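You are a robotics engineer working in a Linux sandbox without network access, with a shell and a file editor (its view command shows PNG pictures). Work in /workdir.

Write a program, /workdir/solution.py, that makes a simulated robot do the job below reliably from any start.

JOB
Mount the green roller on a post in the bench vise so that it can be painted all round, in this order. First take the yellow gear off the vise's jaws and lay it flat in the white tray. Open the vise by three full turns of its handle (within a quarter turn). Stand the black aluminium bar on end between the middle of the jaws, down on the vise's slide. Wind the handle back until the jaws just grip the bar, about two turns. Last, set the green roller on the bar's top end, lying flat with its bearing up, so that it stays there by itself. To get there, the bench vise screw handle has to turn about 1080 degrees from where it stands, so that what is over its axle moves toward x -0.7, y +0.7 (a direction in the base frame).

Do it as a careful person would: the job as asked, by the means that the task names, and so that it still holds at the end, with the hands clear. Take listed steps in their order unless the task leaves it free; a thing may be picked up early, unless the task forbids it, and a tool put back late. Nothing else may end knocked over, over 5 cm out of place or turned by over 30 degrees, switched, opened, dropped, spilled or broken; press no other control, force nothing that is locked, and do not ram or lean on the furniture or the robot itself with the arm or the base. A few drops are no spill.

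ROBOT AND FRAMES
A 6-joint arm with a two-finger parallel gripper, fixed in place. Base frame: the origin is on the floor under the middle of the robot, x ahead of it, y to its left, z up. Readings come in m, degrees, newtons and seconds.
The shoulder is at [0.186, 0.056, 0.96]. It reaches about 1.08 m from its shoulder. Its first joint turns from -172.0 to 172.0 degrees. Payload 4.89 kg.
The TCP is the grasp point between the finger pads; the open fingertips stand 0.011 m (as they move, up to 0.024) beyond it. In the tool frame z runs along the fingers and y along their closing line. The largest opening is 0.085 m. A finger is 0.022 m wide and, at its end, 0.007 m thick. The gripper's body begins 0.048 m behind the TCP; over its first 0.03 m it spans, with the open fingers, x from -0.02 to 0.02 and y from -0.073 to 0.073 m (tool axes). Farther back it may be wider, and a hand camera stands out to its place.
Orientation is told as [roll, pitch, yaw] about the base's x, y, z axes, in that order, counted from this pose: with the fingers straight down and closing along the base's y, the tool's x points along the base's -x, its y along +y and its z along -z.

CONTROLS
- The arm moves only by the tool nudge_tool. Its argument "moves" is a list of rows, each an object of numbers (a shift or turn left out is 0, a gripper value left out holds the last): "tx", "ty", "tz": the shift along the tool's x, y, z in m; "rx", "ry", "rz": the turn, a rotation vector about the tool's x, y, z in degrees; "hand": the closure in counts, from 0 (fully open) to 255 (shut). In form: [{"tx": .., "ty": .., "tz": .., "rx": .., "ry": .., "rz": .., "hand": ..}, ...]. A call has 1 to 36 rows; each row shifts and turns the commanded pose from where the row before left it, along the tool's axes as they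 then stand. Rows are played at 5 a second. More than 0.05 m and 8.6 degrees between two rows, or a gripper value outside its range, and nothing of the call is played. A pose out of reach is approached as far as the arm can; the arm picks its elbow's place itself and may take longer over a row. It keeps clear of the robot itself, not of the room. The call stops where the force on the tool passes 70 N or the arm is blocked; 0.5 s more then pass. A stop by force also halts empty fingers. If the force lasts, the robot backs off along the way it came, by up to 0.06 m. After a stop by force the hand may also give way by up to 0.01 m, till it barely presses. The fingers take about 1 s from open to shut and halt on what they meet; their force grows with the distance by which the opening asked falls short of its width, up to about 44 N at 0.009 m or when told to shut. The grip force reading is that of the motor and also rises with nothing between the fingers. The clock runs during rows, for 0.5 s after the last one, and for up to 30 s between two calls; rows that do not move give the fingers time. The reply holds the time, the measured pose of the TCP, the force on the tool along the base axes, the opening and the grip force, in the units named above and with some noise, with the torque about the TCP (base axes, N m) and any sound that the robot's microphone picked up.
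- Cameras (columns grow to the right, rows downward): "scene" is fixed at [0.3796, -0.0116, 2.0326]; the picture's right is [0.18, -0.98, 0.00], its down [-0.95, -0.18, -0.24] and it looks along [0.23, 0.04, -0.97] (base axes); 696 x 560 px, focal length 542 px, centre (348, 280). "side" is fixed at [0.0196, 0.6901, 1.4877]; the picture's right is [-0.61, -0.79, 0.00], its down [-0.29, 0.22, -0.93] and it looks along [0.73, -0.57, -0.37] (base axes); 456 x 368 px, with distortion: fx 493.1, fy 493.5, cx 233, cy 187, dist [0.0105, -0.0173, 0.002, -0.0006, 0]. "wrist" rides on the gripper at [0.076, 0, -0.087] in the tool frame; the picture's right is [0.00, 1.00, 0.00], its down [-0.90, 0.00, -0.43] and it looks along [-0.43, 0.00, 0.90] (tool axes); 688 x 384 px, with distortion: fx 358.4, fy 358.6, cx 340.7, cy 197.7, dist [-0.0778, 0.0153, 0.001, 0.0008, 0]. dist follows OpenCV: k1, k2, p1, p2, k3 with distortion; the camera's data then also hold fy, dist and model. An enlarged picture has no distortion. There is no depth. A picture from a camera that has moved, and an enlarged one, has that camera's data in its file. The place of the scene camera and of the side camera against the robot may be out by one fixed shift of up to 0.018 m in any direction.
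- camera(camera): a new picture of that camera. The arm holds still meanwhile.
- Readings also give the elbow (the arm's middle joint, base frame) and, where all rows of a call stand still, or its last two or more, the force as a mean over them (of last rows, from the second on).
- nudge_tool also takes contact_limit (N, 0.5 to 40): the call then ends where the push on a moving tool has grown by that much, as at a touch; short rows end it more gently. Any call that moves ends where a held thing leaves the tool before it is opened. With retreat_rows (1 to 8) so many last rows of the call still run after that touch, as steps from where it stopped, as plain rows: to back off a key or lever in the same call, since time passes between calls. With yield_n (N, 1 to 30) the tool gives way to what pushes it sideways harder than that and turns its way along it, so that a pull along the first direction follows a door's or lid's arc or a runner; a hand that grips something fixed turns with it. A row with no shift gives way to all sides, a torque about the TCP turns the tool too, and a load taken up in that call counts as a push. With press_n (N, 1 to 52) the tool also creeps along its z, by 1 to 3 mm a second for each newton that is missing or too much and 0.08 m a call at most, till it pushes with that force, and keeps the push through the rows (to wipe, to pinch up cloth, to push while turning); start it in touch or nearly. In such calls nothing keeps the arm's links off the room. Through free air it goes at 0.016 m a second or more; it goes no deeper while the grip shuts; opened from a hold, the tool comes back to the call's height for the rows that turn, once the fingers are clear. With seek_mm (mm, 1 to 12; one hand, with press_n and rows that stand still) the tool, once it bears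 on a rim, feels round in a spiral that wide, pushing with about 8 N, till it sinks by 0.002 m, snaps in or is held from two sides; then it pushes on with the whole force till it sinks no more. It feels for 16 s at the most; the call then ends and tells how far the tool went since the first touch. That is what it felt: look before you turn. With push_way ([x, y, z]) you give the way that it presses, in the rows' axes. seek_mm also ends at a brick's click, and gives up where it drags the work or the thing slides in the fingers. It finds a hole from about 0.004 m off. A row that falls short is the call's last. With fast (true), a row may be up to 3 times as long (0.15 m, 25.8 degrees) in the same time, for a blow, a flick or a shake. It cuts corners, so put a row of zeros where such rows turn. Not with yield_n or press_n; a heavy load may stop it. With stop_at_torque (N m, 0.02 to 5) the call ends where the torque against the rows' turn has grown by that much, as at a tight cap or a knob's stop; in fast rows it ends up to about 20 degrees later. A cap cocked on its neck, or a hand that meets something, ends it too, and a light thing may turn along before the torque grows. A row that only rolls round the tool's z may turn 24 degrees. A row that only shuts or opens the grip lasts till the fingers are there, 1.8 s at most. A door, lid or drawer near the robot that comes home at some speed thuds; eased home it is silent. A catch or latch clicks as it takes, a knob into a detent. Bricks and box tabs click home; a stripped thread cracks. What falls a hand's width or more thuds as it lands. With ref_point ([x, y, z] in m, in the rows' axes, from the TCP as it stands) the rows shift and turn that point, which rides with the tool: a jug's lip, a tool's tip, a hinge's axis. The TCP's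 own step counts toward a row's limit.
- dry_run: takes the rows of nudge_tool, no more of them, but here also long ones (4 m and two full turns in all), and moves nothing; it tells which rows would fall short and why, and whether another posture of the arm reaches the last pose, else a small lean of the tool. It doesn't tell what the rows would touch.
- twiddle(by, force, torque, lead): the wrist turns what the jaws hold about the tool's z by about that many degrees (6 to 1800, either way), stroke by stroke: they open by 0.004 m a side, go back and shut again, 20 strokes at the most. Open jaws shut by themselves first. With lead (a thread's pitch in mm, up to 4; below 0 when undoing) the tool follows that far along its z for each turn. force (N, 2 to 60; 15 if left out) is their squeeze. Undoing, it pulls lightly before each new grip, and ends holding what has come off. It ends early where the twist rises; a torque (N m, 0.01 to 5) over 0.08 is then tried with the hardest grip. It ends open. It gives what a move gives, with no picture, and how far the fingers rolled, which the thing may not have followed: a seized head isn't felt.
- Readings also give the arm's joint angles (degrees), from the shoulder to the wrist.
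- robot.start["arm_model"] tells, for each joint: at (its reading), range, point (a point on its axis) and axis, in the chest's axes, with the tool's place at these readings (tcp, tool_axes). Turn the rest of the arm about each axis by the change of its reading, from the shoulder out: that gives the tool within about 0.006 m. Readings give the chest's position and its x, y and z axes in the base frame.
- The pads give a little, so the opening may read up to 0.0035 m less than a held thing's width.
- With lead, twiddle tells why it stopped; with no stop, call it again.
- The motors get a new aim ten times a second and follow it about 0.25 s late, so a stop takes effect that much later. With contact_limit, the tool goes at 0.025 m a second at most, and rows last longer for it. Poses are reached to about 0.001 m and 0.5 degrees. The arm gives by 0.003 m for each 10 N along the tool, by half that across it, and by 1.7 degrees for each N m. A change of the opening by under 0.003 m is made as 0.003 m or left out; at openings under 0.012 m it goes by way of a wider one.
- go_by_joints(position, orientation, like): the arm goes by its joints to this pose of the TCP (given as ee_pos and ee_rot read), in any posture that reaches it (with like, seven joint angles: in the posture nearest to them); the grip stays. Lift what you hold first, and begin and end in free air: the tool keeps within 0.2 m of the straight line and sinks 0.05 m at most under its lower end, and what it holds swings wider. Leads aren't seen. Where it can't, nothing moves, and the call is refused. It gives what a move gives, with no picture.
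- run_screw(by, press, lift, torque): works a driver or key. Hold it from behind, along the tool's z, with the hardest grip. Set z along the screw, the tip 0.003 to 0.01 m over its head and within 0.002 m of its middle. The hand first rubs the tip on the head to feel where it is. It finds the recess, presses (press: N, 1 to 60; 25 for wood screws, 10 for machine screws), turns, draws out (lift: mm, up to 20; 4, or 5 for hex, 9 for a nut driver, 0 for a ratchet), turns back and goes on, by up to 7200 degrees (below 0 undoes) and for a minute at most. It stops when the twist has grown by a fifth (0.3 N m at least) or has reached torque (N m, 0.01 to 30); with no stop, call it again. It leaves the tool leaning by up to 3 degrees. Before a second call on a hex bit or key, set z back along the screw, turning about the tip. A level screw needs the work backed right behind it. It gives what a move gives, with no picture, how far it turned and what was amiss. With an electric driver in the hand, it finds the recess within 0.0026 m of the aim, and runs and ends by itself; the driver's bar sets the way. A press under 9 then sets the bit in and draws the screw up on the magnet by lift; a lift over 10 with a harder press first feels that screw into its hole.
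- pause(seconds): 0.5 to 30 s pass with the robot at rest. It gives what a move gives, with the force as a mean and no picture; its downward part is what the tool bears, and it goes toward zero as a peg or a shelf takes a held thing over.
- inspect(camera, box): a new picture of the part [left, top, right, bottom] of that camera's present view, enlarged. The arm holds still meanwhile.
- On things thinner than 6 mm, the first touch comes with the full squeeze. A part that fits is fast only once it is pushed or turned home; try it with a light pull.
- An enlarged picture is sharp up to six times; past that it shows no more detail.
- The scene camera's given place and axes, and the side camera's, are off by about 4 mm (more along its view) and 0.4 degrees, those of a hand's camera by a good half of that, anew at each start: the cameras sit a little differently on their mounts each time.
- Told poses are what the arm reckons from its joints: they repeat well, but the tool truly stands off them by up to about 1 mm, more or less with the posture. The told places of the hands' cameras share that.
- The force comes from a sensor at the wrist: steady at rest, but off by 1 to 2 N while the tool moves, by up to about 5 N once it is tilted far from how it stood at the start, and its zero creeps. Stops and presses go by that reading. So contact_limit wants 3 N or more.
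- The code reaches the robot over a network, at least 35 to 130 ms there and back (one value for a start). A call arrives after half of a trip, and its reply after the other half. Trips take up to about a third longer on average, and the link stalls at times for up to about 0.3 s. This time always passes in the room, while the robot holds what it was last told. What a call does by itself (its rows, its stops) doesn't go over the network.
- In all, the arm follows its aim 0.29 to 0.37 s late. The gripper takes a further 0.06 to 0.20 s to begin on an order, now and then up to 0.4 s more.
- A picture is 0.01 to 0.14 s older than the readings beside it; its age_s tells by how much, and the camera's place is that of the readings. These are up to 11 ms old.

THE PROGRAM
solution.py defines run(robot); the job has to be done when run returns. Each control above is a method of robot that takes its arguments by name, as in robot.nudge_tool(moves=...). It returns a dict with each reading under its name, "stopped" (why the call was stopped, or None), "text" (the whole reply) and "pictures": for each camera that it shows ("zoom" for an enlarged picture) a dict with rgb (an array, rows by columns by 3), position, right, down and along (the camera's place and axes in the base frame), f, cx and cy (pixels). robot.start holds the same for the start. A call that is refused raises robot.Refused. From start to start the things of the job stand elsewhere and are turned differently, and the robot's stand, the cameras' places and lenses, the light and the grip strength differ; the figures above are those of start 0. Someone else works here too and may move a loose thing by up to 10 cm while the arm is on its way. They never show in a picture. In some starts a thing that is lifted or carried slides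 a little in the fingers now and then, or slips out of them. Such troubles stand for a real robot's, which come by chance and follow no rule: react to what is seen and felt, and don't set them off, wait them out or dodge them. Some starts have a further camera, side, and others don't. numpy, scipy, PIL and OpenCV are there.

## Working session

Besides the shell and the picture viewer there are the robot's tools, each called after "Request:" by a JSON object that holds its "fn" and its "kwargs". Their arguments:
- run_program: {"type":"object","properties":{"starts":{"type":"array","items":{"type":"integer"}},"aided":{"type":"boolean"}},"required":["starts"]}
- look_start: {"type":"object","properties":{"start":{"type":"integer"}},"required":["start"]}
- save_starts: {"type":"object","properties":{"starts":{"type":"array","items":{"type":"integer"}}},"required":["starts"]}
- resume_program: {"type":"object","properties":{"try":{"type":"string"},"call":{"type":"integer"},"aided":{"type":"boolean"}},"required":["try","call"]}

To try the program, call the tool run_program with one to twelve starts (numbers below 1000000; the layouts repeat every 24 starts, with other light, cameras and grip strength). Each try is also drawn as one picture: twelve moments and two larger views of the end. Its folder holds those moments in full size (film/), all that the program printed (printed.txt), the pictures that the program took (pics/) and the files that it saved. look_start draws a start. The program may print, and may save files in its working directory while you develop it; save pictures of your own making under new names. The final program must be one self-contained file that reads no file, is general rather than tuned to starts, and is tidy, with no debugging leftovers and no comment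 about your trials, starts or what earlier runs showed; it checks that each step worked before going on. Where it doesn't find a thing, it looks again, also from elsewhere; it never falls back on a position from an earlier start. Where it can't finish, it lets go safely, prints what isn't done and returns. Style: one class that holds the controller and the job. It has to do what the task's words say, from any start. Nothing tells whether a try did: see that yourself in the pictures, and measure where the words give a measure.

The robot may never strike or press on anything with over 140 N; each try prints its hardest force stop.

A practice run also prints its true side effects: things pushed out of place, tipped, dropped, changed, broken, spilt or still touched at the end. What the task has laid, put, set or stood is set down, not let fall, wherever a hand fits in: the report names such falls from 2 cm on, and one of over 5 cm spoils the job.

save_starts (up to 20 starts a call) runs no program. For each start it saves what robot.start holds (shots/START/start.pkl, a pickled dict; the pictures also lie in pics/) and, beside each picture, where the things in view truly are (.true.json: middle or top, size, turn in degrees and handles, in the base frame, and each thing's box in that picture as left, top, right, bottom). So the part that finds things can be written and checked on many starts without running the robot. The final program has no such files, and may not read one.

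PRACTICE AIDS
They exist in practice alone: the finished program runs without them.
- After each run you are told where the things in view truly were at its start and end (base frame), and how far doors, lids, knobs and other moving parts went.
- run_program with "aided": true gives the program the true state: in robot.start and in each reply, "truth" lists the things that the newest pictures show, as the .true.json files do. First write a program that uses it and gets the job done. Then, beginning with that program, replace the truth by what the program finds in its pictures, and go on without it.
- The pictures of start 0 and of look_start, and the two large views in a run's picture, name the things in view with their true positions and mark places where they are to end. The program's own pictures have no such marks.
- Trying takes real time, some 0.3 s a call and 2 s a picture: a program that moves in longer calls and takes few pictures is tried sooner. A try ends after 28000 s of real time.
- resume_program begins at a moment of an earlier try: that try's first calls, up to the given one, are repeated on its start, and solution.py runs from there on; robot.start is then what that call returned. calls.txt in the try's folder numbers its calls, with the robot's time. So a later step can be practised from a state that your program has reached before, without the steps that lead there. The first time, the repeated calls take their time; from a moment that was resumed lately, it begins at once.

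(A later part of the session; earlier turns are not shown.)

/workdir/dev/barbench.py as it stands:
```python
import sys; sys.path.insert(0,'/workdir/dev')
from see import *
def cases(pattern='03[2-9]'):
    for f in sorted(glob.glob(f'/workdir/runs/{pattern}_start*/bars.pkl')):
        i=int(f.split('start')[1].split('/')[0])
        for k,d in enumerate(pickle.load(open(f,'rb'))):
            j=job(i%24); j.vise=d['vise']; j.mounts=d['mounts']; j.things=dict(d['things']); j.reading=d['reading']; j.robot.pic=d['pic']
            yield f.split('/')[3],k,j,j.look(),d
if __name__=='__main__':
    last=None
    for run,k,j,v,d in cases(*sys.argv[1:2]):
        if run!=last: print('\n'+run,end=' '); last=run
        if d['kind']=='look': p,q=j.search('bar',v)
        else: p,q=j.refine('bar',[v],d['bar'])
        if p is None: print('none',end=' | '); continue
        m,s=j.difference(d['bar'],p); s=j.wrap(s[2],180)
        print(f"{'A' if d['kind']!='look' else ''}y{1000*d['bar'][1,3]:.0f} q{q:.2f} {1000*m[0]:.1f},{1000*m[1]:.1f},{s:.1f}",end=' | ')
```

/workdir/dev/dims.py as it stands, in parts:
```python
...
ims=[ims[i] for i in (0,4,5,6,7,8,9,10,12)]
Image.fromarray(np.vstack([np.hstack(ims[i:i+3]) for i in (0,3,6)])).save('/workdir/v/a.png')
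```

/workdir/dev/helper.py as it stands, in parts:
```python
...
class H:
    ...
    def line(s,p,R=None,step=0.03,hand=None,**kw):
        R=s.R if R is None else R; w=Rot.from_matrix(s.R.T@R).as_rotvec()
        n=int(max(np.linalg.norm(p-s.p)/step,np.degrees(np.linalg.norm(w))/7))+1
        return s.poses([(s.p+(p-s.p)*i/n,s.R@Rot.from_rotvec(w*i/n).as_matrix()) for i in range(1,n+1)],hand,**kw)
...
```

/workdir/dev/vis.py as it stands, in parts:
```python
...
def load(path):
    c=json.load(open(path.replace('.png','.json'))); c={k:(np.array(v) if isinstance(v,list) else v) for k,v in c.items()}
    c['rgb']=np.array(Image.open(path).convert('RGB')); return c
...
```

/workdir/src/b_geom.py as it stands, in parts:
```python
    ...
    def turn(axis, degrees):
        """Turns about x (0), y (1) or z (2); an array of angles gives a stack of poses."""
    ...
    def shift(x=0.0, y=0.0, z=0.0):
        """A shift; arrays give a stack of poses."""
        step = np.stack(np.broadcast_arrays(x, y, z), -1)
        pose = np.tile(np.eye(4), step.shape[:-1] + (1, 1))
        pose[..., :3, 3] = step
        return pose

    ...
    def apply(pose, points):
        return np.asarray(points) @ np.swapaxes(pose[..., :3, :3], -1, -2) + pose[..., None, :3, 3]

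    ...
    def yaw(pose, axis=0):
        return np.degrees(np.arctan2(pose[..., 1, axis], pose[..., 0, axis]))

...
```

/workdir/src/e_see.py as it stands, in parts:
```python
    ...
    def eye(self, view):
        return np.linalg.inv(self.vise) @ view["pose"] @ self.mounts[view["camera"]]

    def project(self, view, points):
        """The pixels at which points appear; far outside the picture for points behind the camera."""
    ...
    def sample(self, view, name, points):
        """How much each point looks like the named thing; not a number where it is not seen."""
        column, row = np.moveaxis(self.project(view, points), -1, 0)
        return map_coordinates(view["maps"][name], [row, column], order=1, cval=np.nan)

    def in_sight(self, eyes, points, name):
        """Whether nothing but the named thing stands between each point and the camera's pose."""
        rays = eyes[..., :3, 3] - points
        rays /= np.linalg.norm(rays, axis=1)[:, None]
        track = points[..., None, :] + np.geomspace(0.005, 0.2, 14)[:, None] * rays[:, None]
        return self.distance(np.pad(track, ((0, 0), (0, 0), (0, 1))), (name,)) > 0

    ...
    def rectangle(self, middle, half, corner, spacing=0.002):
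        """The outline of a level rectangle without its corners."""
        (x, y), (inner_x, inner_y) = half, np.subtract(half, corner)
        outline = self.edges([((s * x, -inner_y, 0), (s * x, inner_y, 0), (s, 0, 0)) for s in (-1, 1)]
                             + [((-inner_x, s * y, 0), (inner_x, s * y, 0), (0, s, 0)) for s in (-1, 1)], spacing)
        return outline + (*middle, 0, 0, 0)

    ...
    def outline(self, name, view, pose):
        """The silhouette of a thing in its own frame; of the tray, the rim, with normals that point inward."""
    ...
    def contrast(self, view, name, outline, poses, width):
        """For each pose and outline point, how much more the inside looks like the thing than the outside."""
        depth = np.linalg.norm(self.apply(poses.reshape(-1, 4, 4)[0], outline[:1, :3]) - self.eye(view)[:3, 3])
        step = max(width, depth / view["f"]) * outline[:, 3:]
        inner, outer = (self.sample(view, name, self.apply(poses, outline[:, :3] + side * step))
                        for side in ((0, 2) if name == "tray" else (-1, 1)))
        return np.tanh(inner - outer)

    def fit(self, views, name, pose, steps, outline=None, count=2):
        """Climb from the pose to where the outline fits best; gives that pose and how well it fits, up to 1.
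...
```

Request:
{"fn": "run_program", "kwargs": {"starts": [113,106,128,23], "aided": true}}

```text
start 113: the program ran to its end; ended at 266 s after 117 calls; force stops 0; side effects: none; picture: runs/033_start113/film.png
truly, at the start (base frame, m): printed gear middle [0.22, -0.75, 1.051], turned -180.0 degrees; flake tray top [0.83, -0.755, 0.889], turned -90.0 degrees; bench vise screw handle middle [0.137, -0.745, 0.927], turned to 360.0 degrees (shut -1080.0, open 5400.0); profile offcut middle [0.461, -0.72, 0.895], turned -6.0 degrees; printed roller middle [0.71, -0.75, 0.893], turned -180.0 degrees
truly, at the end (base frame, m): printed gear middle [0.22, -0.75, 1.051], turned 180.0 degrees; flake tray top [0.83, -0.755, 0.889], turned -90.0 degrees; bench vise screw handle middle [0.137, -0.745, 0.927], turned to 360.0 degrees (shut -1080.0, open 5400.0); profile offcut middle [0.427, -0.79, 0.895], turned -18.0 degrees; printed roller middle [0.71, -0.75, 0.893], turned -180.0 degrees; bench vise jaw middle [0.244, -0.745, 0.965], slid to 0.004 (shut -0.012, open 0.06); test cube middle [0.465, -0.925, 0.973], turned -170.0 degrees; green-trim printer bed middle [0.465, -0.956, 0.954], slid to 0.0005 (shut -0.02, open 0.12); green-trim printer print head middle [0.495, -0.984, 1.103], slid to 0.0 (shut -0.08, open 0.14); green-trim printer gantry middle [0.516, -1.006, 1.1], slid to -0.0 (shut -0.09, open 0.095); green-trim printer print button middle [0.371, -1.017, 1.296], slid to -0.0 (shut 0.0, open 0.003); green-trim printer feed tube middle [0.593, -0.943, 1.244]; green-trim printer home button middle [0.398, -1.017, 1.296], slid to -0.0 (shut 0.0, open 0.003); green-trim printer unload button middle [0.425, -1.017, 1.296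], slid to -0.0 (shut 0.0, open 0.003); green-trim printer load button middle [0.452, -1.017, 1.296], slid to -0.0 (shut 0.0, open 0.003); green-trim printer heat button middle [0.479, -1.017, 1.296], slid to -0.0 (shut 0.0, open 0.003)
truly, parts that move: bench vise screw handle turns from -1080 (shut) to 5400 (open) degrees: 360 at the start, 360 to 360 on the way, 360 at the end; bench vise jaw slides from -12 (shut) to 60 (open) mm: 4 at the start, 4 to 4 on the way, 4 at the end; green-trim printer print button slides from 0 (shut) to 3 (open) mm: -0 at the start, -0 to -0 on the way, -0 at the end; green-trim printer home button slides from 0 (shut) to 3 (open) mm: -0 at the start, -0 to -0 on the way, -0 at the end; green-trim printer unload button slides from 0 (shut) to 3 (open) mm: -0 at the start, -0 to -0 on the way, -0 at the end; green-trim printer print head slides from -80 (shut) to 140 (open) mm: 0 at the start, 0 to 0 on the way, 0 at the end; green-trim printer load button slides from 0 (shut) to 3 (open) mm: -0 at the start, -0 to -0 on the way, -0 at the end; green-trim printer heat button slides from 0 (shut) to 3 (open) mm: -0 at the start, -0 to -0 on the way, -0 at the end
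no plan [-0.20508021  0.05213997] 174.15387008456472
no plan [-0.26018989  0.05703119] 179.1538700845647
no plan [-0.33019583  0.05662137] -173.8461299154353
no plan [-0.20393946  0.04516153] 163.15387008456472
20 [(np.float64(-330.0), np.float64(55.0)), (np.float64(-260.0), np.float64(55.0)), (np.float64(-205.0), np.float64(45.0)), (np.float64(-205.0), np.float64(50.0))]

start 106: the program ran to its end; ended at 290 s after 121 calls; force stops 0; side effects: none; picture: runs/033_start106/film.png
truly, at the start (base frame, m): printed gear middle [0.445, 0.615, 1.051], turned -45.0 degrees; flake tray top [0.017, 1.05, 0.889], turned 45.0 degrees; bench vise screw handle middle [0.501, 0.553, 0.927], turned to 360.0 degrees (shut -1080.0, open 5400.0); profile offcut middle [0.205, 0.916, 0.895], turned 149.0 degrees; printed roller middle [0.099, 0.962, 0.893], turned -45.0 degrees
truly, at the end (base frame, m): printed gear middle [0.445, 0.615, 1.051], turned -45.0 degrees; flake tray top [0.017, 1.05, 0.889], turned 45.0 degrees; bench vise screw handle middle [0.501, 0.553, 0.927], turned to 360.0 degrees (shut -1080.0, open 5400.0); profile offcut middle [0.328, 0.786, 0.895], turned 117.0 degrees; printed roller middle [0.099, 0.962, 0.893], turned -45.0 degrees; test cube middle [0.396, 0.912, 0.973], turned -35.0 degrees; bench vise jaw middle [0.425, 0.629, 0.965], slid to 0.004 (shut -0.012, open 0.06); green-trim printer bed middle [0.417, 0.934, 0.954], slid to -0.0 (shut -0.02, open 0.12); green-trim printer print head middle [0.416, 0.975, 1.103], slid to 0.0 (shut -0.08, open 0.14); green-trim printer gantry middle [0.417, 1.005, 1.1], slid to -0.0 (shut -0.09, open 0.095); green-trim printer feed tube middle [0.318, 1.016, 1.244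]; second printed roller bearing middle [0.099, 0.962, 0.904], slid to 0.0 (shut 0.0, open 0.006); green-trim printer head cable middle [0.449, 1.077, 1.102]; green-trim printer unload button middle [0.489, 0.949, 1.296], slid to -0.0 (shut 0.0, open 0.003); green-trim printer home button middle [0.508, 0.93, 1.296], slid to -0.0 (shut 0.0, open 0.003); green-trim printer load button middle [0.47, 0.968, 1.296], slid to -0.0 (shut 0.0, open 0.003)
truly, parts that move: bench vise screw handle turns from -1080 (shut) to 5400 (open) degrees: 360 at the start, 360 to 360 on the way, 360 at the end; bench vise jaw slides from -12 (shut) to 60 (open) mm: 4 at the start, 4 to 4 on the way, 4 at the end; green-trim printer print button slides from 0 (shut) to 3 (open) mm: -0 at the start, -0 to -0 on the way, -0 at the end; green-trim printer home button slides from 0 (shut) to 3 (open) mm: -0 at the start, -0 to -0 on the way, -0 at the end; green-trim printer unload button slides from 0 (shut) to 3 (open) mm: -0 at the start, -0 to -0 on the way, -0 at the end; green-trim printer print head slides from -80 (shut) to 140 (open) mm: 0 at the start, 0 to 0 on the way, 0 at the end; green-trim printer load button slides from 0 (shut) to 3 (open) mm: -0 at the start, -0 to -0 on the way, -0 at the end; green-trim printer heat button slides from 0 (shut) to 3 (open) mm: -0 at the start, -0 to -0 on the way, -0 at the end
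no plan [-0.2084765   0.04968186] 175.08874382434817
no plan [-0.26152149  0.05737789] 179.08874382434817
no plan [-0.33152169  0.05514814] -173.91125617565186
no plan [-0.19998027  0.04262395] 162.08874382434817
20 [(np.float64(-330.0), np.float64(55.0)), (np.float64(-260.0), np.float64(55.0)), (np.float64(-210.0), np.float64(50.0)), (np.float64(-200.0), np.float64(45.0))]

start 128: the program ran to its end; ended at 238 s after 116 calls; force stops 0; side effects: none; picture: runs/033_start128/film.png
truly, at the start (base frame, m): printed gear middle [0.55, 0.32, 1.051], turned -90.0 degrees; flake tray top [0.555, 0.93, 0.889], turned 0.0 degrees; bench vise screw handle middle [0.545, 0.236, 0.927], turned to 360.0 degrees (shut -1080.0, open 5400.0); profile offcut middle [0.597, 0.571, 0.895], turned 94.0 degrees; bench vise jaws top [0.545, 0.317, 0.977], turned -90.0 degrees; printed roller middle [0.55, 0.81, 0.893], turned -90.0 degrees; bench vise jaw middle [0.545, 0.344, 0.965], slid to 0.004 (shut -0.012, open 0.06)
truly, at the end (base frame, m): printed gear middle [0.55, 0.32, 1.051], turned -90.0 degrees; flake tray top [0.555, 0.93, 0.889], turned 0.0 degrees; bench vise screw handle middle [0.545, 0.236, 0.927], turned to 360.0 degrees (shut -1080.0, open 5400.0); profile offcut middle [0.589, 0.523, 0.895], turned 71.0 degrees; bench vise jaws top [0.545, 0.317, 0.977], turned -90.0 degrees; printed roller middle [0.55, 0.81, 0.893], turned -90.0 degrees; test cube middle [0.725, 0.565, 0.973], turned -80.0 degrees; green-trim printer print head middle [0.784, 0.595, 1.103], slid to 0.0 (shut -0.08, open 0.14); green-trim printer bed middle [0.755, 0.565, 0.954], slid to 0.0002 (shut -0.02, open 0.12); bench vise jaw middle [0.545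, 0.344, 0.965], slid to 0.004 (shut -0.012, open 0.06); green-trim printer gantry middle [0.806, 0.615, 1.1], slid to -0.0 (shut -0.09, open 0.095); green-trim printer feed tube middle [0.743, 0.693, 1.244]; green-trim printer unload button middle [0.817, 0.525, 1.296], slid to -0.0 (shut 0.0, open 0.003); green-trim printer home button middle [0.817, 0.498, 1.296], slid to -0.0 (shut 0.0, open 0.003); green-trim printer load button middle [0.817, 0.552, 1.296], slid to -0.0 (shut 0.0, open 0.003); green-trim printer print button middle [0.817, 0.471, 1.296], slid to -0.0 (shut 0.0, open 0.003)
truly, parts that move: bench vise screw handle turns from -1080 (shut) to 5400 (open) degrees: 360 at the start, 360 to 360 on the way, 360 at the end; bench vise jaw slides from -12 (shut) to 60 (open) mm: 4 at the start, 4 to 4 on the way, 4 at the end; green-trim printer print button slides from 0 (shut) to 3 (open) mm: -0 at the start, -0 to -0 on the way, -0 at the end; green-trim printer home button slides from 0 (shut) to 3 (open) mm: -0 at the start, -0 to -0 on the way, -0 at the end; green-trim printer unload button slides from 0 (shut) to 3 (open) mm: -0 at the start, -0 to -0 on the way, -0 at the end; green-trim printer print head slides from -80 (shut) to 140 (open) mm: 0 at the start, 0 to 0 on the way, 0 at the end; green-trim printer load button slides from 0 (shut) to 3 (open) mm: -0 at the start, -0 to -0 on the way, -0 at the end; green-trim printer heat button slides from 0 (shut) to 3 (open) mm: -0 at the start, -0 to -0 on the way, -0 at the end
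no plan [-0.32835828  0.02470277] -174.8847355794261
no plan [-0.2594248   0.05784151] 177.1152644205739
no plan [-0.33042466  0.05769868] -175.8847355794261
no plan [-0.20039676  0.04396023] 161.1152644205739
20 [(np.float64(-330.0), np.float64(25.0)), (np.float64(-330.0), np.float64(60.0)), (np.float64(-260.0), np.float64(60.0)), (np.float64(-200.0), np.float64(45.0))]

start 23: the program ran to its end; ended at 267 s after 115 calls; force stops 0; side effects: none; picture: runs/033_start23/film.png
truly, at the start (base frame, m): printed gear middle [0.37, -0.5, 1.051], turned 180.0 degrees; flake tray top [0.98, -0.505, 0.889], turned -90.0 degrees; bench vise screw handle middle [0.286, -0.495, 0.927], turned to 360.0 degrees (shut -1080.0, open 5400.0); profile offcut middle [0.645, -0.533, 0.895], turned 8.0 degrees; bench vise jaws top [0.367, -0.495, 0.977], turned 180.0 degrees; printed roller middle [0.86, -0.5, 0.893], turned 180.0 degrees
truly, at the end (base frame, m): printed gear middle [0.37, -0.5, 1.051], turned 180.0 degrees; flake tray top [0.98, -0.505, 0.889], turned -90.0 degrees; bench vise screw handle middle [0.286, -0.495, 0.927], turned to 360.0 degrees (shut -1080.0, open 5400.0); profile offcut middle [0.573, -0.54, 0.895], turned -19.0 degrees; bench vise jaws top [0.367, -0.495, 0.977], turned 180.0 degrees; printed roller middle [0.86, -0.5, 0.893], turned 180.0 degrees; test cube middle [0.615, -0.676, 0.973], turned -170.0 degrees; bench vise jaw middle [0.394, -0.495, 0.965], slid to 0.004 (shut -0.012, open 0.06); green-trim printer bed middle [0.615, -0.706, 0.954], slid to 0.0007 (shut -0.02, open 0.12); green-trim printer print head middle [0.645, -0.734, 1.103], slid to 0.0 (shut -0.08, open 0.14); green-trim printer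 gantry middle [0.665, -0.756, 1.1], slid to -0.0 (shut -0.09, open 0.095); green-trim printer feed tube middle [0.743, -0.693, 1.244]; green-trim printer head cable middle [0.693, -0.829, 1.102]; second printed roller bearing middle [0.86, -0.5, 0.904], slid to 0.0 (shut 0.0, open 0.006); green-trim printer unload button middle [0.575, -0.767, 1.296], slid to -0.0 (shut 0.0, open 0.003); green-trim printer home button middle [0.548, -0.767, 1.296], slid to -0.0 (shut 0.0, open 0.003)
truly, parts that move: bench vise screw handle turns from -1080 (shut) to 5400 (open) degrees: 360 at the start, 360 to 360 on the way, 360 at the end; bench vise jaw slides from -12 (shut) to 60 (open) mm: 4 at the start, 4 to 4 on the way, 4 at the end; green-trim printer print button slides from 0 (shut) to 3 (open) mm: -0 at the start, -0 to -0 on the way, -0 at the end; green-trim printer home button slides from 0 (shut) to 3 (open) mm: -0 at the start, -0 to -0 on the way, -0 at the end; green-trim printer unload button slides from 0 (shut) to 3 (open) mm: -0 at the start, -0 to -0 on the way, -0 at the end; green-trim printer print head slides from -80 (shut) to 140 (open) mm: 0 at the start, 0 to 0 on the way, 0 at the end; green-trim printer load button slides from 0 (shut) to 3 (open) mm: -0 at the start, -0 to -0 on the way, -0 at the end; green-trim printer heat button slides from 0 (shut) to 3 (open) mm: -0 at the start, -0 to -0 on the way, -0 at the end
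no plan [-0.20513471  0.05075822] 174.1861122720535
no plan [-0.20813794  0.05174847] 174.1861122720535
no plan [-0.32914704  0.05435542] -174.8138877279465
no plan [-0.20011524  0.0447745 ] 161.1861122720535
20 [(np.float64(-330.0), np.float64(55.0)), (np.float64(-210.0), np.float64(50.0)), (np.float64(-205.0), np.float64(50.0)), (np.float64(-200.0), np.float64(45.0))]
```

```bash
cd /workdir && python3 dev/barbench.py 033 | sed 's/ | /|/g'
```

```text
033_start106 y50 q0.57 0.2,0.4,-0.4|y50 q0.56 0.1,0.5,-0.5|y50 q0.45 0.1,0.1,-0.4|y50 q0.62 0.0,0.1,-0.4|y50 q0.40 0.1,-0.1,-0.2|y57 q0.45 -0.1,-12.3,0.9|y57 q0.38 -0.2,-11.9,0.8|y57 q0.41 -0.3,-0.4,0.5|y57 q0.43 -0.0,-11.7,0.6|y57 q0.34 0.6,-0.0,0.4|y55 q0.51 -0.7,0.3,0.3|y55 q0.47 -0.6,0.3,0.2|y55 q0.46 -0.5,-0.0,0.3|y55 q0.49 -0.8,0.2,0.1|y55 q0.42 -0.9,19.9,0.4|y43 q0.62 -0.5,-0.3,-0.3|y43 q0.53 0.3,-0.5,-0.6|y43 q0.52 0.5,-0.4,-0.5|y43 q0.66 0.2,-0.4,-0.4|y43 q0.43 0.9,-0.3,-0.5|
033_start113 y52 q0.53 0.9,-0.0,-1.1|y52 q0.54 1.3,0.0,-1.2|y52 q0.43 0.5,2.7,-1.1|y52 q0.58 1.4,2.0,-1.1|y52 q0.41 -0.5,22.6,-0.6|y57 q0.45 1.2,0.3,-0.9|y57 q0.42 1.7,0.3,-1.0|y57 q0.39 1.5,2.0,-0.9|y57 q0.46 1.8,1.9,-0.8|y57 q0.53 -1.1,23.1,-1.0|y57 q0.48 1.1,0.3,-0.2|y57 q0.46 1.7,0.3,-0.4|y57 q0.44 0.7,1.5,-0.4|y57 q0.47 2.0,2.0,-0.2|y57 q0.44 -2.8,22.9,-0.3|y45 q0.65 0.7,0.5,-0.8|y45 q0.61 2.0,0.6,-0.6|y45 q0.51 0.3,1.9,-0.8|y45 q0.60 1.0,1.9,-0.9|y45 q0.00 1.5,40.5,21.9|
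033_start128 y25 q0.88 -1.1,0.0,0.1|y25 q0.84 -1.2,0.3,0.1|y25 q0.83 -1.0,-0.0,0.1|y25 q0.91 -0.7,-0.3,0.1|y25 q0.82 -0.5,-0.3,0.1|y58 q0.49 -0.9,0.6,-0.4|y58 q0.50 -1.0,0.5,-0.5|y58 q0.43 -0.3,-0.1,-0.3|y58 q0.49 -0.2,0.1,-0.3|y58 q0.37 -0.4,0.3,-0.3|y58 q0.51 -0.7,0.8,-0.4|y58 q0.53 -0.8,0.5,-0.4|y58 q0.48 -0.7,0.1,-0.4|y58 q0.55 -0.5,-0.0,-0.4|y58 q0.38 -0.2,0.1,-0.2|y44 q0.73 -0.2,0.0,0.2|y44 q0.68 -0.2,-0.3,0.3|y44 q0.54 0.1,-0.6,0.1|y44 q0.72 0.3,-0.8,0.2|y44 q0.55 0.3,-0.7,-0.0|
033_start23 y51 q0.53 -0.7,0.4,-0.3|y51 q0.52 -0.3,-0.0,-0.3|y51 q0.45 -0.4,0.3,-0.3|y51 q0.56 -0.6,-0.4,-0.4|y51 q0.47 -0.6,0.0,-0.3|y52 q0.42 -0.3,0.1,-0.1|y52 q0.44 -0.3,0.4,0.1|y52 q0.32 -0.7,0.2,-0.1|y52 q0.55 -0.3,0.6,-0.3|y52 q0.40 -0.5,-0.1,0.2|y54 q0.49 -0.2,0.7,0.1|y54 q0.52 -0.1,0.4,0.1|y54 q0.46 -0.3,0.5,0.1|y54 q0.53 -0.7,0.0,0.1|y54 q0.37 -0.5,0.1,0.1|y45 q0.49 -0.5,-0.2,0.3|y45 q0.50 0.3,-0.3,0.3|y45 q0.48 -0.5,-0.2,0.2|y45 q0.60 -0.1,-0.1,0.1|y45 q0.48 0.6,-0.4,0.3|
```

```bash
cd /workdir && cat > dev/barview.py <<'E'
import sys; sys.path.insert(0,'/workdir/dev')
from barbench import *
want=[tuple(a.split(':')) for a in sys.argv[1:]]; ims=[]
for run,k,j,v,d in cases('03[2-9]'):
    if (run[:3]+'_'+run.split('start')[1],str(k)) not in want: continue
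    # rectified top view round the true bar, at the height of its top face
    x,y=np.meshgrid(np.arange(-.085,.085,.0004),np.arange(.04,-.04,-.0004))
    B=d['bar']@j.turn(2,180*(abs(j.yaw(d['bar']))>90))
    px=j.project(v,j.apply(B,np.stack([x,y,0*x+.01],-1).reshape(-1,3))).reshape(*x.shape,2).astype(np.float32)
    im=cv2.remap(np.array(v['rgb']),px[...,0],px[...,1],cv2.INTER_LINEAR)
    im=(255*(im/255.)**.6).astype(np.uint8)
    e=(np.linalg.inv(B)@j.eye(v))[:3,3]*1000
    cv2.putText(im,f'{run} {k} eye {e.round()}',(3,12),0,.4,(255,0,0),1); ims.append(im)
while len(ims)%3: ims.append(0*ims[0])
Image.fromarray(np.vstack([np.hstack(ims[k:k+3]) for k in range(0,len(ims),3)])).save('/workdir/v/a.png')
E
python3 dev/barview.py 033_106:5 033_106:6 033_106:9 033_106:14 033_113:4 033_113:9 033_113:19 033_113:0 033_23:7 033_128:9 033_128:0 033_128:4
```

```text
(no output)
```

View /workdir/v/a.png

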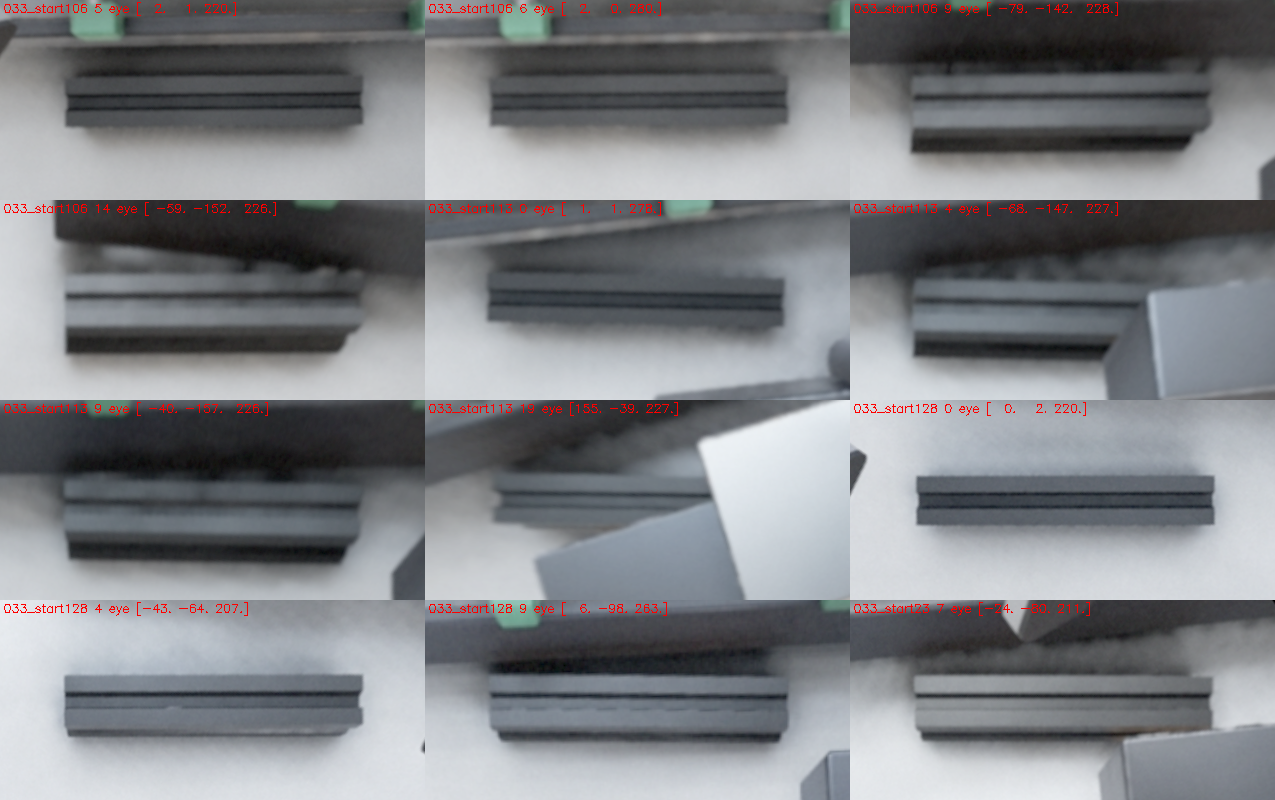

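```bash
cd /workdir && grep -n '"bar"' src/e_see.py && cat > dev/barexp.py <<'E'
import sys; sys.path.insert(0,'/workdir/dev')
from barbench import *
offs=np.arange(-.03,.0301,.0005); rows=[]
for run,k,j,v,d in cases('03[2-9]'):
    light=np.exp(-v['maps']['bar']/2.5)
    for cap in (.3,.4,.5,.6): v['maps'][f'c{cap}']=-2.5*np.log(np.maximum(light,cap))
    B=d['bar']@j.turn(2,180*(abs(j.yaw(d['bar']))>90))
    B=j.fit([v],'bar',B,(0.0005,0,0,0,0,.4))[0]
    o=j.outline('bar',v,B); end=np.abs(o[:,3])>.5
    P=B@j.shift(0,offs); r=dict(run=run,k=k,y=B[1,3],ne=end.sum(),n=len(o))
    for m in ('bar','shade','c0.3','c0.4','c0.5','c0.6'):
        for w in (.0009,.002,.003):
            c=j.contrast(v,m,o,P,w); r[m,w]=np.nansum(c[:,~end],1),np.nansum(c[:,end],1)
    rows.append(r)
pickle.dump(rows,open('/workdir/v/barexp.pkl','wb'))
for m in ('bar','shade','c0.3','c0.4','c0.5','c0.6'):
  for w in (.0009,.002,.003):
    for we in (1,3):
        e=[];mg=[];q=[]
        for r in rows:
            s=(r[m,w][0]+we*r[m,w][1])/(r['n']+(we-1)*r['ne']); e.append(offs[s.argmax()]); near=np.abs(offs)<.0035
            mg.append(s[near].max()-s[np.abs(offs)>.006].max()); q.append(s[near].max())
        e=np.abs(e); print(m,w,we,'wrong',(e>.0035).sum(),'of',len(e),'margin',np.sort(mg)[:4].round(2),'q',np.sort(q)[:4].round(2))
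E
python3 dev/barexp.py
```

```text
18:                        "bar": -2.5 * np.log(light),
105:        if name == "bar":
181:                marks = {"shade": silhouette} if name == "bar" else {name: silhouette, "shade": self.bearing_outline()}
248:        pose = self.fit([view], "bar", self.standing_bar(90), (0, 0.001, 0, 0, 0, 0))[0]
251:        return self.fit([view], "bar", pose, (0, 0, 0.0005, 0, 0, 0), top_edges, 24)
258:        if name == "bar":
272:        tops = [(self.BENCH_Z + self.BAR_WIDTH / 2 * (name == "bar"), (-0.95, 0.049), (-0.05, 0.23))]
296:        elif name == "bar":
305:        skip = ("bench", name) if name == "bar" else ("bench", *self.things)
328:        steps = np.array([0.002, 0.002, 0, 0, 0, 2.0 * (name in ("bar", "tray"))])
330:        if name == "bar":
bar 0.0009 1 wrong 100 of 140 margin [-0.33 -0.32 -0.32 -0.32] q [0.14 0.18 0.2  0.21]
bar 0.0009 3 wrong 85 of 140 margin [-0.25 -0.22 -0.22 -0.22] q [0.2  0.25 0.27 0.29]
bar 0.002 1 wrong 104 of 140 margin [-0.46 -0.44 -0.34 -0.34] q [0.21 0.24 0.27 0.3 ]
bar 0.002 3 wrong 97 of 140 margin [-0.28 -0.23 -0.23 -0.23] q [0.31 0.35 0.37 0.42]
bar 0.003 1 wrong 87 of 140 margin [-0.54 -0.53 -0.5  -0.45] q [0.16 0.21 0.28 0.3 ]
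bar 0.003 3 wrong 81 of 140 margin [-0.36 -0.32 -0.28 -0.26] q [0.26 0.38 0.46 0.5 ]
shade 0.0009 1 wrong 85 of 140 margin [-0.14 -0.14 -0.14 -0.12] q [0.05 0.06 0.08 0.09]
shade 0.0009 3 wrong 60 of 140 margin [-0.08 -0.07 -0.05 -0.05] q [0.06 0.08 0.12 0.14]
shade 0.002 1 wrong 90 of 140 margin [-0.18 -0.16 -0.16 -0.15] q [0.1  0.14 0.16 0.18]
shade 0.002 3 wrong 71 of 140 margin [-0.09 -0.08 -0.06 -0.06] q [0.12 0.17 0.23 0.24]
shade 0.003 1 wrong 83 of 140 margin [-0.18 -0.18 -0.13 -0.13] q [0.14 0.21 0.24 0.24]
shade 0.003 3 wrong 70 of 140 margin [-0.09 -0.08 -0.08 -0.07] q [0.17 0.25 0.27 0.33]
c0.3 0.0009 1 wrong 38 of 140 margin [-0.21 -0.2  -0.16 -0.15] q [0.09 0.2  0.22 0.23]
c0.3 0.0009 3 wrong 18 of 140 margin [-0.08 -0.06 -0.05 -0.05] q [0.11 0.26 0.28 0.28]
c0.3 0.002 1 wrong 39 of 140 margin [-0.25 -0.22 -0.21 -0.2 ] q [0.17 0.3  0.33 0.37]
c0.3 0.002 3 wrong 27 of 140 margin [-0.13 -0.11 -0.1  -0.09] q [0.21 0.36 0.43 0.47]
c0.3 0.003 1 wrong 34 of 140 margin [-0.29 -0.27 -0.23 -0.23] q [0.22 0.42 0.43 0.45]
c0.3 0.003 3 wrong 29 of 140 margin [-0.16 -0.12 -0.11 -0.11] q [0.27 0.46 0.52 0.53]
c0.4 0.0009 1 wrong 52 of 140 margin [-0.14 -0.09 -0.08 -0.06] q [0.07 0.13 0.16 0.16]
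c0.4 0.0009 3 wrong 28 of 140 margin [-0.05 -0.04 -0.04 -0.03] q [0.08 0.18 0.19 0.21]
c0.4 0.002 1 wrong 60 of 140 margin [-0.2  -0.19 -0.17 -0.1 ] q [0.17 0.26 0.27 0.27]
c0.4 0.002 3 wrong 40 of 140 margin [-0.11 -0.07 -0.06 -0.06] q [0.19 0.28 0.32 0.33]
c0.4 0.003 1 wrong 52 of 140 margin [-0.15 -0.15 -0.13 -0.12] q [0.22 0.32 0.34 0.34]
c0.4 0.003 3 wrong 39 of 140 margin [-0.1  -0.09 -0.06 -0.04] q [0.24 0.35 0.39 0.4 ]
c0.5 0.0009 1 wrong 83 of 140 margin [-0.12 -0.12 -0.12 -0.12] q [0.03 0.04 0.04 0.05]
c0.5 0.0009 3 wrong 55 of 140 margin [-0.09 -0.09 -0.09 -0.09] q [0.04 0.06 0.06 0.07]
c0.5 0.002 1 wrong 93 of 140 margin [-0.2  -0.2  -0.19 -0.18] q [0.07 0.08 0.1  0.11]
c0.5 0.002 3 wrong 76 of 140 margin [-0.16 -0.15 -0.15 -0.14] q [0.11 0.11 0.12 0.15]
c0.5 0.003 1 wrong 90 of 140 margin [-0.19 -0.18 -0.18 -0.17] q [0.13 0.15 0.17 0.17]
c0.5 0.003 3 wrong 77 of 140 margin [-0.15 -0.15 -0.14 -0.14] q [0.15 0.17 0.19 0.21]
c0.6 0.0009 1 wrong 104 of 140 margin [-0.11 -0.11 -0.11 -0.1 ] q [0.01 0.01 0.01 0.01]
c0.6 0.0009 3 wrong 74 of 140 margin [-0.09 -0.09 -0.09 -0.08] q [0.01 0.02 0.02 0.02]
c0.6 0.002 1 wrong 115 of 140 margin [-0.19 -0.18 -0.18 -0.18] q [0.02 0.02 0.03 0.03]
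c0.6 0.002 3 wrong 95 of 140 margin [-0.15 -0.15 -0.15 -0.14] q [0.02 0.03 0.04 0.04]
c0.6 0.003 1 wrong 113 of 140 margin [-0.22 -0.21 -0.21 -0.2 ] q [0.03 0.05 0.05 0.05]
c0.6 0.003 3 wrong 105 of 140 margin [-0.19 -0.18 -0.18 -0.17] q [0.04 0.05 0.06 0.07]
```

```bash
cd /workdir && cat > dev/barprof.py <<'E'
import sys; sys.path.insert(0,'/workdir/dev')
from barbench import *
want=[tuple(a.split(':')) for a in sys.argv[1:]]; ims=[]
for run,k,j,v,d in cases('03[2-9]'):
    if (run[:3]+'_'+run.split('start')[1],str(k)) not in want: continue
    B=d['bar']@j.turn(2,180*(abs(j.yaw(d['bar']))>90))
    x,y=np.meshgrid(np.arange(-.05,.05,.002),np.arange(-.04,.04,.0002))
    L=np.exp(-j.sample(v,'bar',j.apply(B,np.stack([x,y,0*x+.01],-1).reshape(-1,3)))/2.5).reshape(x.shape)
    p=np.nanmedian(L,1); im=np.full((200,400,3),255,np.uint8)
    for u in (150,185,215,250): cv2.line(im,(u,0),(u,199),(200,200,255))
    for l in (.25,.5,.75,1): cv2.line(im,(0,int(199-180*l)),(399,int(199-180*l)),(220,220,220))
    cv2.polylines(im,[np.c_[np.arange(400),199-180*np.nan_to_num(p)].astype(np.int32)],False,(0,0,0))
    e=(np.linalg.inv(B)@j.eye(v))[:3,3]*1000
    cv2.putText(im,f'{run} {k} eye {e.round()}',(3,12),0,.4,(255,0,0),1); ims.append(im)
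while len(ims)%3: ims.append(0*ims[0])
Image.fromarray(np.vstack([np.hstack(ims[k:k+3]) for k in range(0,len(ims),3)])).save('/workdir/v/a.png')
E
python3 dev/barprof.py 033_106:5 033_106:6 033_106:9 033_106:14 033_113:4 033_113:9 033_113:19 033_113:0 033_23:7 033_128:9 033_128:0 033_128:4
```

```text
(no output)
```

View /workdir/v/a.png

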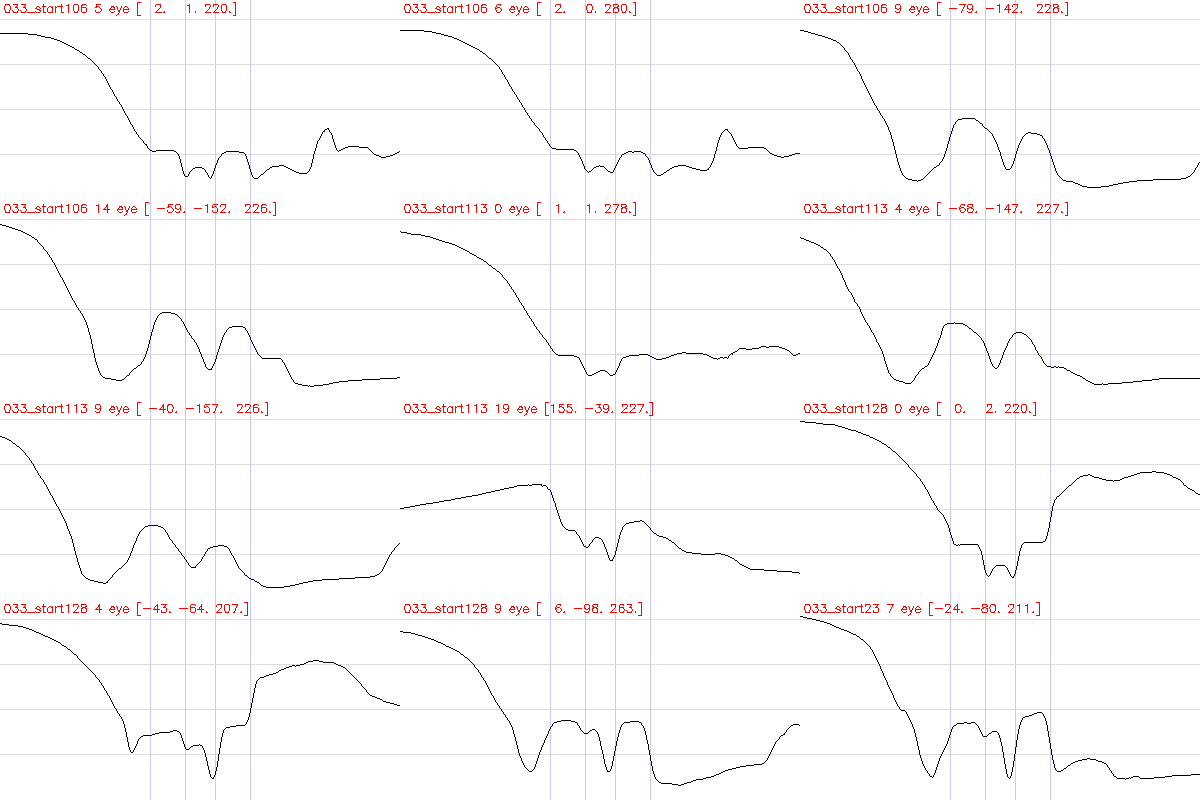

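```bash
cd /workdir && cat > dev/barexp.py <<'E'
import sys; sys.path.insert(0,'/workdir/dev')
from barbench import *
offs=np.arange(-.03,.0301,.0005); F=[]; names=[]
for run,k,j,v,d in cases('03[2-9]'):
    B=d['bar']@j.turn(2,180*(abs(j.yaw(d['bar']))>90))
    groove=j.rectangle((0,0,.01),(.06,.0032),.003); groove=groove[np.abs(groove[:,4])>.5]
    B=j.fit([v],'bar',B,(0.0005,0.0004,0,0,0,.4),np.vstack([j.outline('bar',v,B),groove]))[0]
    o=j.outline('bar',v,B); end=np.abs(o[:,3])>.5
    vis=lambda o:o[j.in_sight(j.eye(v),j.apply(B,o[:,:3])+(0,0,.002),'bar')]
    lands=j.rectangle((0,0,.01),(.06,.0066),.003); lands=lands[np.abs(lands[:,4])>.5]
    top=j.rectangle((0,0,.01),(.06,.01),0,.001); tend=np.abs(top[:,3])>.5
    P=B@j.shift(0,offs); m=lambda c:np.nan_to_num(np.nanmean(c,1)) if c.shape[1] else 0*offs
    C=lambda o,w=.0002,name='bar':j.contrast(v,name,o,P,w) if len(o) else np.zeros((len(offs),0))
    F.append([m(C(o[~end])),m(C(o[end])),m(C(vis(top[tend]))),m(C(vis(groove))),m(np.abs(C(vis(lands),.002))),m(C(o[~end],.005)),m(C(vis(groove),.002)),m(np.abs(C(vis(top[~tend]))))]); names.append(f'{run}:{k}')
pickle.dump((np.array(F),names),open('/workdir/v/barexp.pkl','wb'))
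E
python3 dev/barexp.py 2>&1 | grep -v -i "warn\|nanmean"; cat > dev/barexp2.py <<'E'
import pickle,numpy as np,itertools
F,names=pickle.load(open('/workdir/v/barexp.pkl','rb')); offs=np.arange(-.03,.0301,.0005); near=np.abs(offs)<.0016; far=np.abs(offs)>.003
print('sides ends topends groove lands sides5 groove2 abstop'); print('true min',F[:,:,60].min(0).round(2),'median',np.median(F[:,:,60],0).round(2))
res=[]
for w in itertools.product((0,.5,1),(0,1,2),(0,1,2),(0,1),(0,-1,-2),(0,.5,1),(0,1),(0,1)):
    w=np.array(w)
    if not w.any(): continue
    s=np.einsum('k,nko->no',w,F)/np.abs(w).sum(); mg=s[:,near].max(1)-s[:,far].max(1)
    res.append(((mg<0).sum(),-np.sort(mg)[:5].mean(),(w!=0).sum(),tuple(w),np.sort(mg)[:4].round(3)))
for n in (2,3,4,5):
    print(n)
    for r in sorted([r for r in res if r[2]==n],key=lambda r:r[:2])[:5]: print('  ',r[0],[float(x) for x in r[3]],r[4])
E
python3 dev/barexp2.py
```

```text
sides ends topends groove lands sides5 groove2 abstop
true min [-0.19  0.2   0.06  0.3   0.05 -0.11  0.24  0.09] median [0.22 0.69 0.68 0.81 0.15 0.47 0.81 0.57]
2
   2 [0.0, 2.0, 0.0, 1.0, 0.0, 0.0, 0.0, 0.0] [-0.168 -0.06   0.094  0.104]
   2 [0.0, 2.0, 1.0, 0.0, 0.0, 0.0, 0.0, 0.0] [-0.046 -0.003  0.012  0.012]
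   2 [0.0, 1.0, 1.0, 0.0, 0.0, 0.0, 0.0, 0.0] [-0.043 -0.005  0.     0.006]
   2 [0.0, 2.0, 2.0, 0.0, 0.0, 0.0, 0.0, 0.0] [-0.043 -0.005  0.     0.006]
   2 [0.0, 2.0, 0.0, 0.0, 0.0, 0.0, 1.0, 0.0] [-0.077 -0.052  0.019  0.026]
3
   2 [0.0, 2.0, 0.0, 1.0, 0.0, 0.0, 0.0, 1.0] [-0.223 -0.13   0.148  0.16 ]
   2 [0.0, 2.0, 0.0, 0.0, 0.0, 0.0, 1.0, 1.0] [-0.143 -0.062  0.087  0.103]
   2 [0.5, 2.0, 0.0, 1.0, 0.0, 0.0, 0.0, 0.0] [-0.142 -0.034  0.062  0.093]
   2 [0.0, 2.0, 0.0, 1.0, -1.0, 0.0, 0.0, 0.0] [-0.253 -0.141  0.15   0.155]
   2 [0.0, 2.0, 0.0, 0.0, -2.0, 0.0, 1.0, 0.0] [-0.288 -0.133  0.158  0.161]
4
   2 [0.0, 2.0, 1.0, 0.0, 0.0, 0.0, 1.0, 1.0] [-0.123 -0.049  0.08   0.099]
   2 [0.0, 2.0, 0.0, 0.0, -1.0, 0.5, 1.0, 0.0] [-0.196 -0.071  0.12   0.129]
   2 [0.0, 2.0, 1.0, 1.0, 0.0, 0.0, 0.0, 1.0] [-0.192 -0.103  0.101  0.153]
   2 [0.0, 2.0, 0.0, 0.0, -1.0, 0.0, 1.0, 1.0] [-0.237 -0.123  0.145  0.158]
   2 [0.0, 2.0, 1.0, 0.0, -2.0, 0.0, 1.0, 0.0] [-0.247 -0.11   0.142  0.144]
5
   2 [0.0, 2.0, 1.0, 0.0, -1.0, 0.0, 1.0, 1.0] [-0.205 -0.102  0.135  0.166]
   2 [0.0, 2.0, 2.0, 0.0, -1.0, 0.0, 1.0, 1.0] [-0.181 -0.087  0.124  0.127]
   2 [0.0, 2.0, 1.0, 0.0, -1.0, 0.5, 1.0, 0.0] [-0.168 -0.058  0.096  0.108]
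   2 [0.0, 1.0, 1.0, 0.0, -1.0, 0.0, 1.0, 1.0] [-0.239 -0.123  0.149  0.15 ]
   2 [0.0, 2.0, 2.0, 0.0, -2.0, 0.0, 1.0, 1.0] [-0.235 -0.123  0.147  0.15 ]
```

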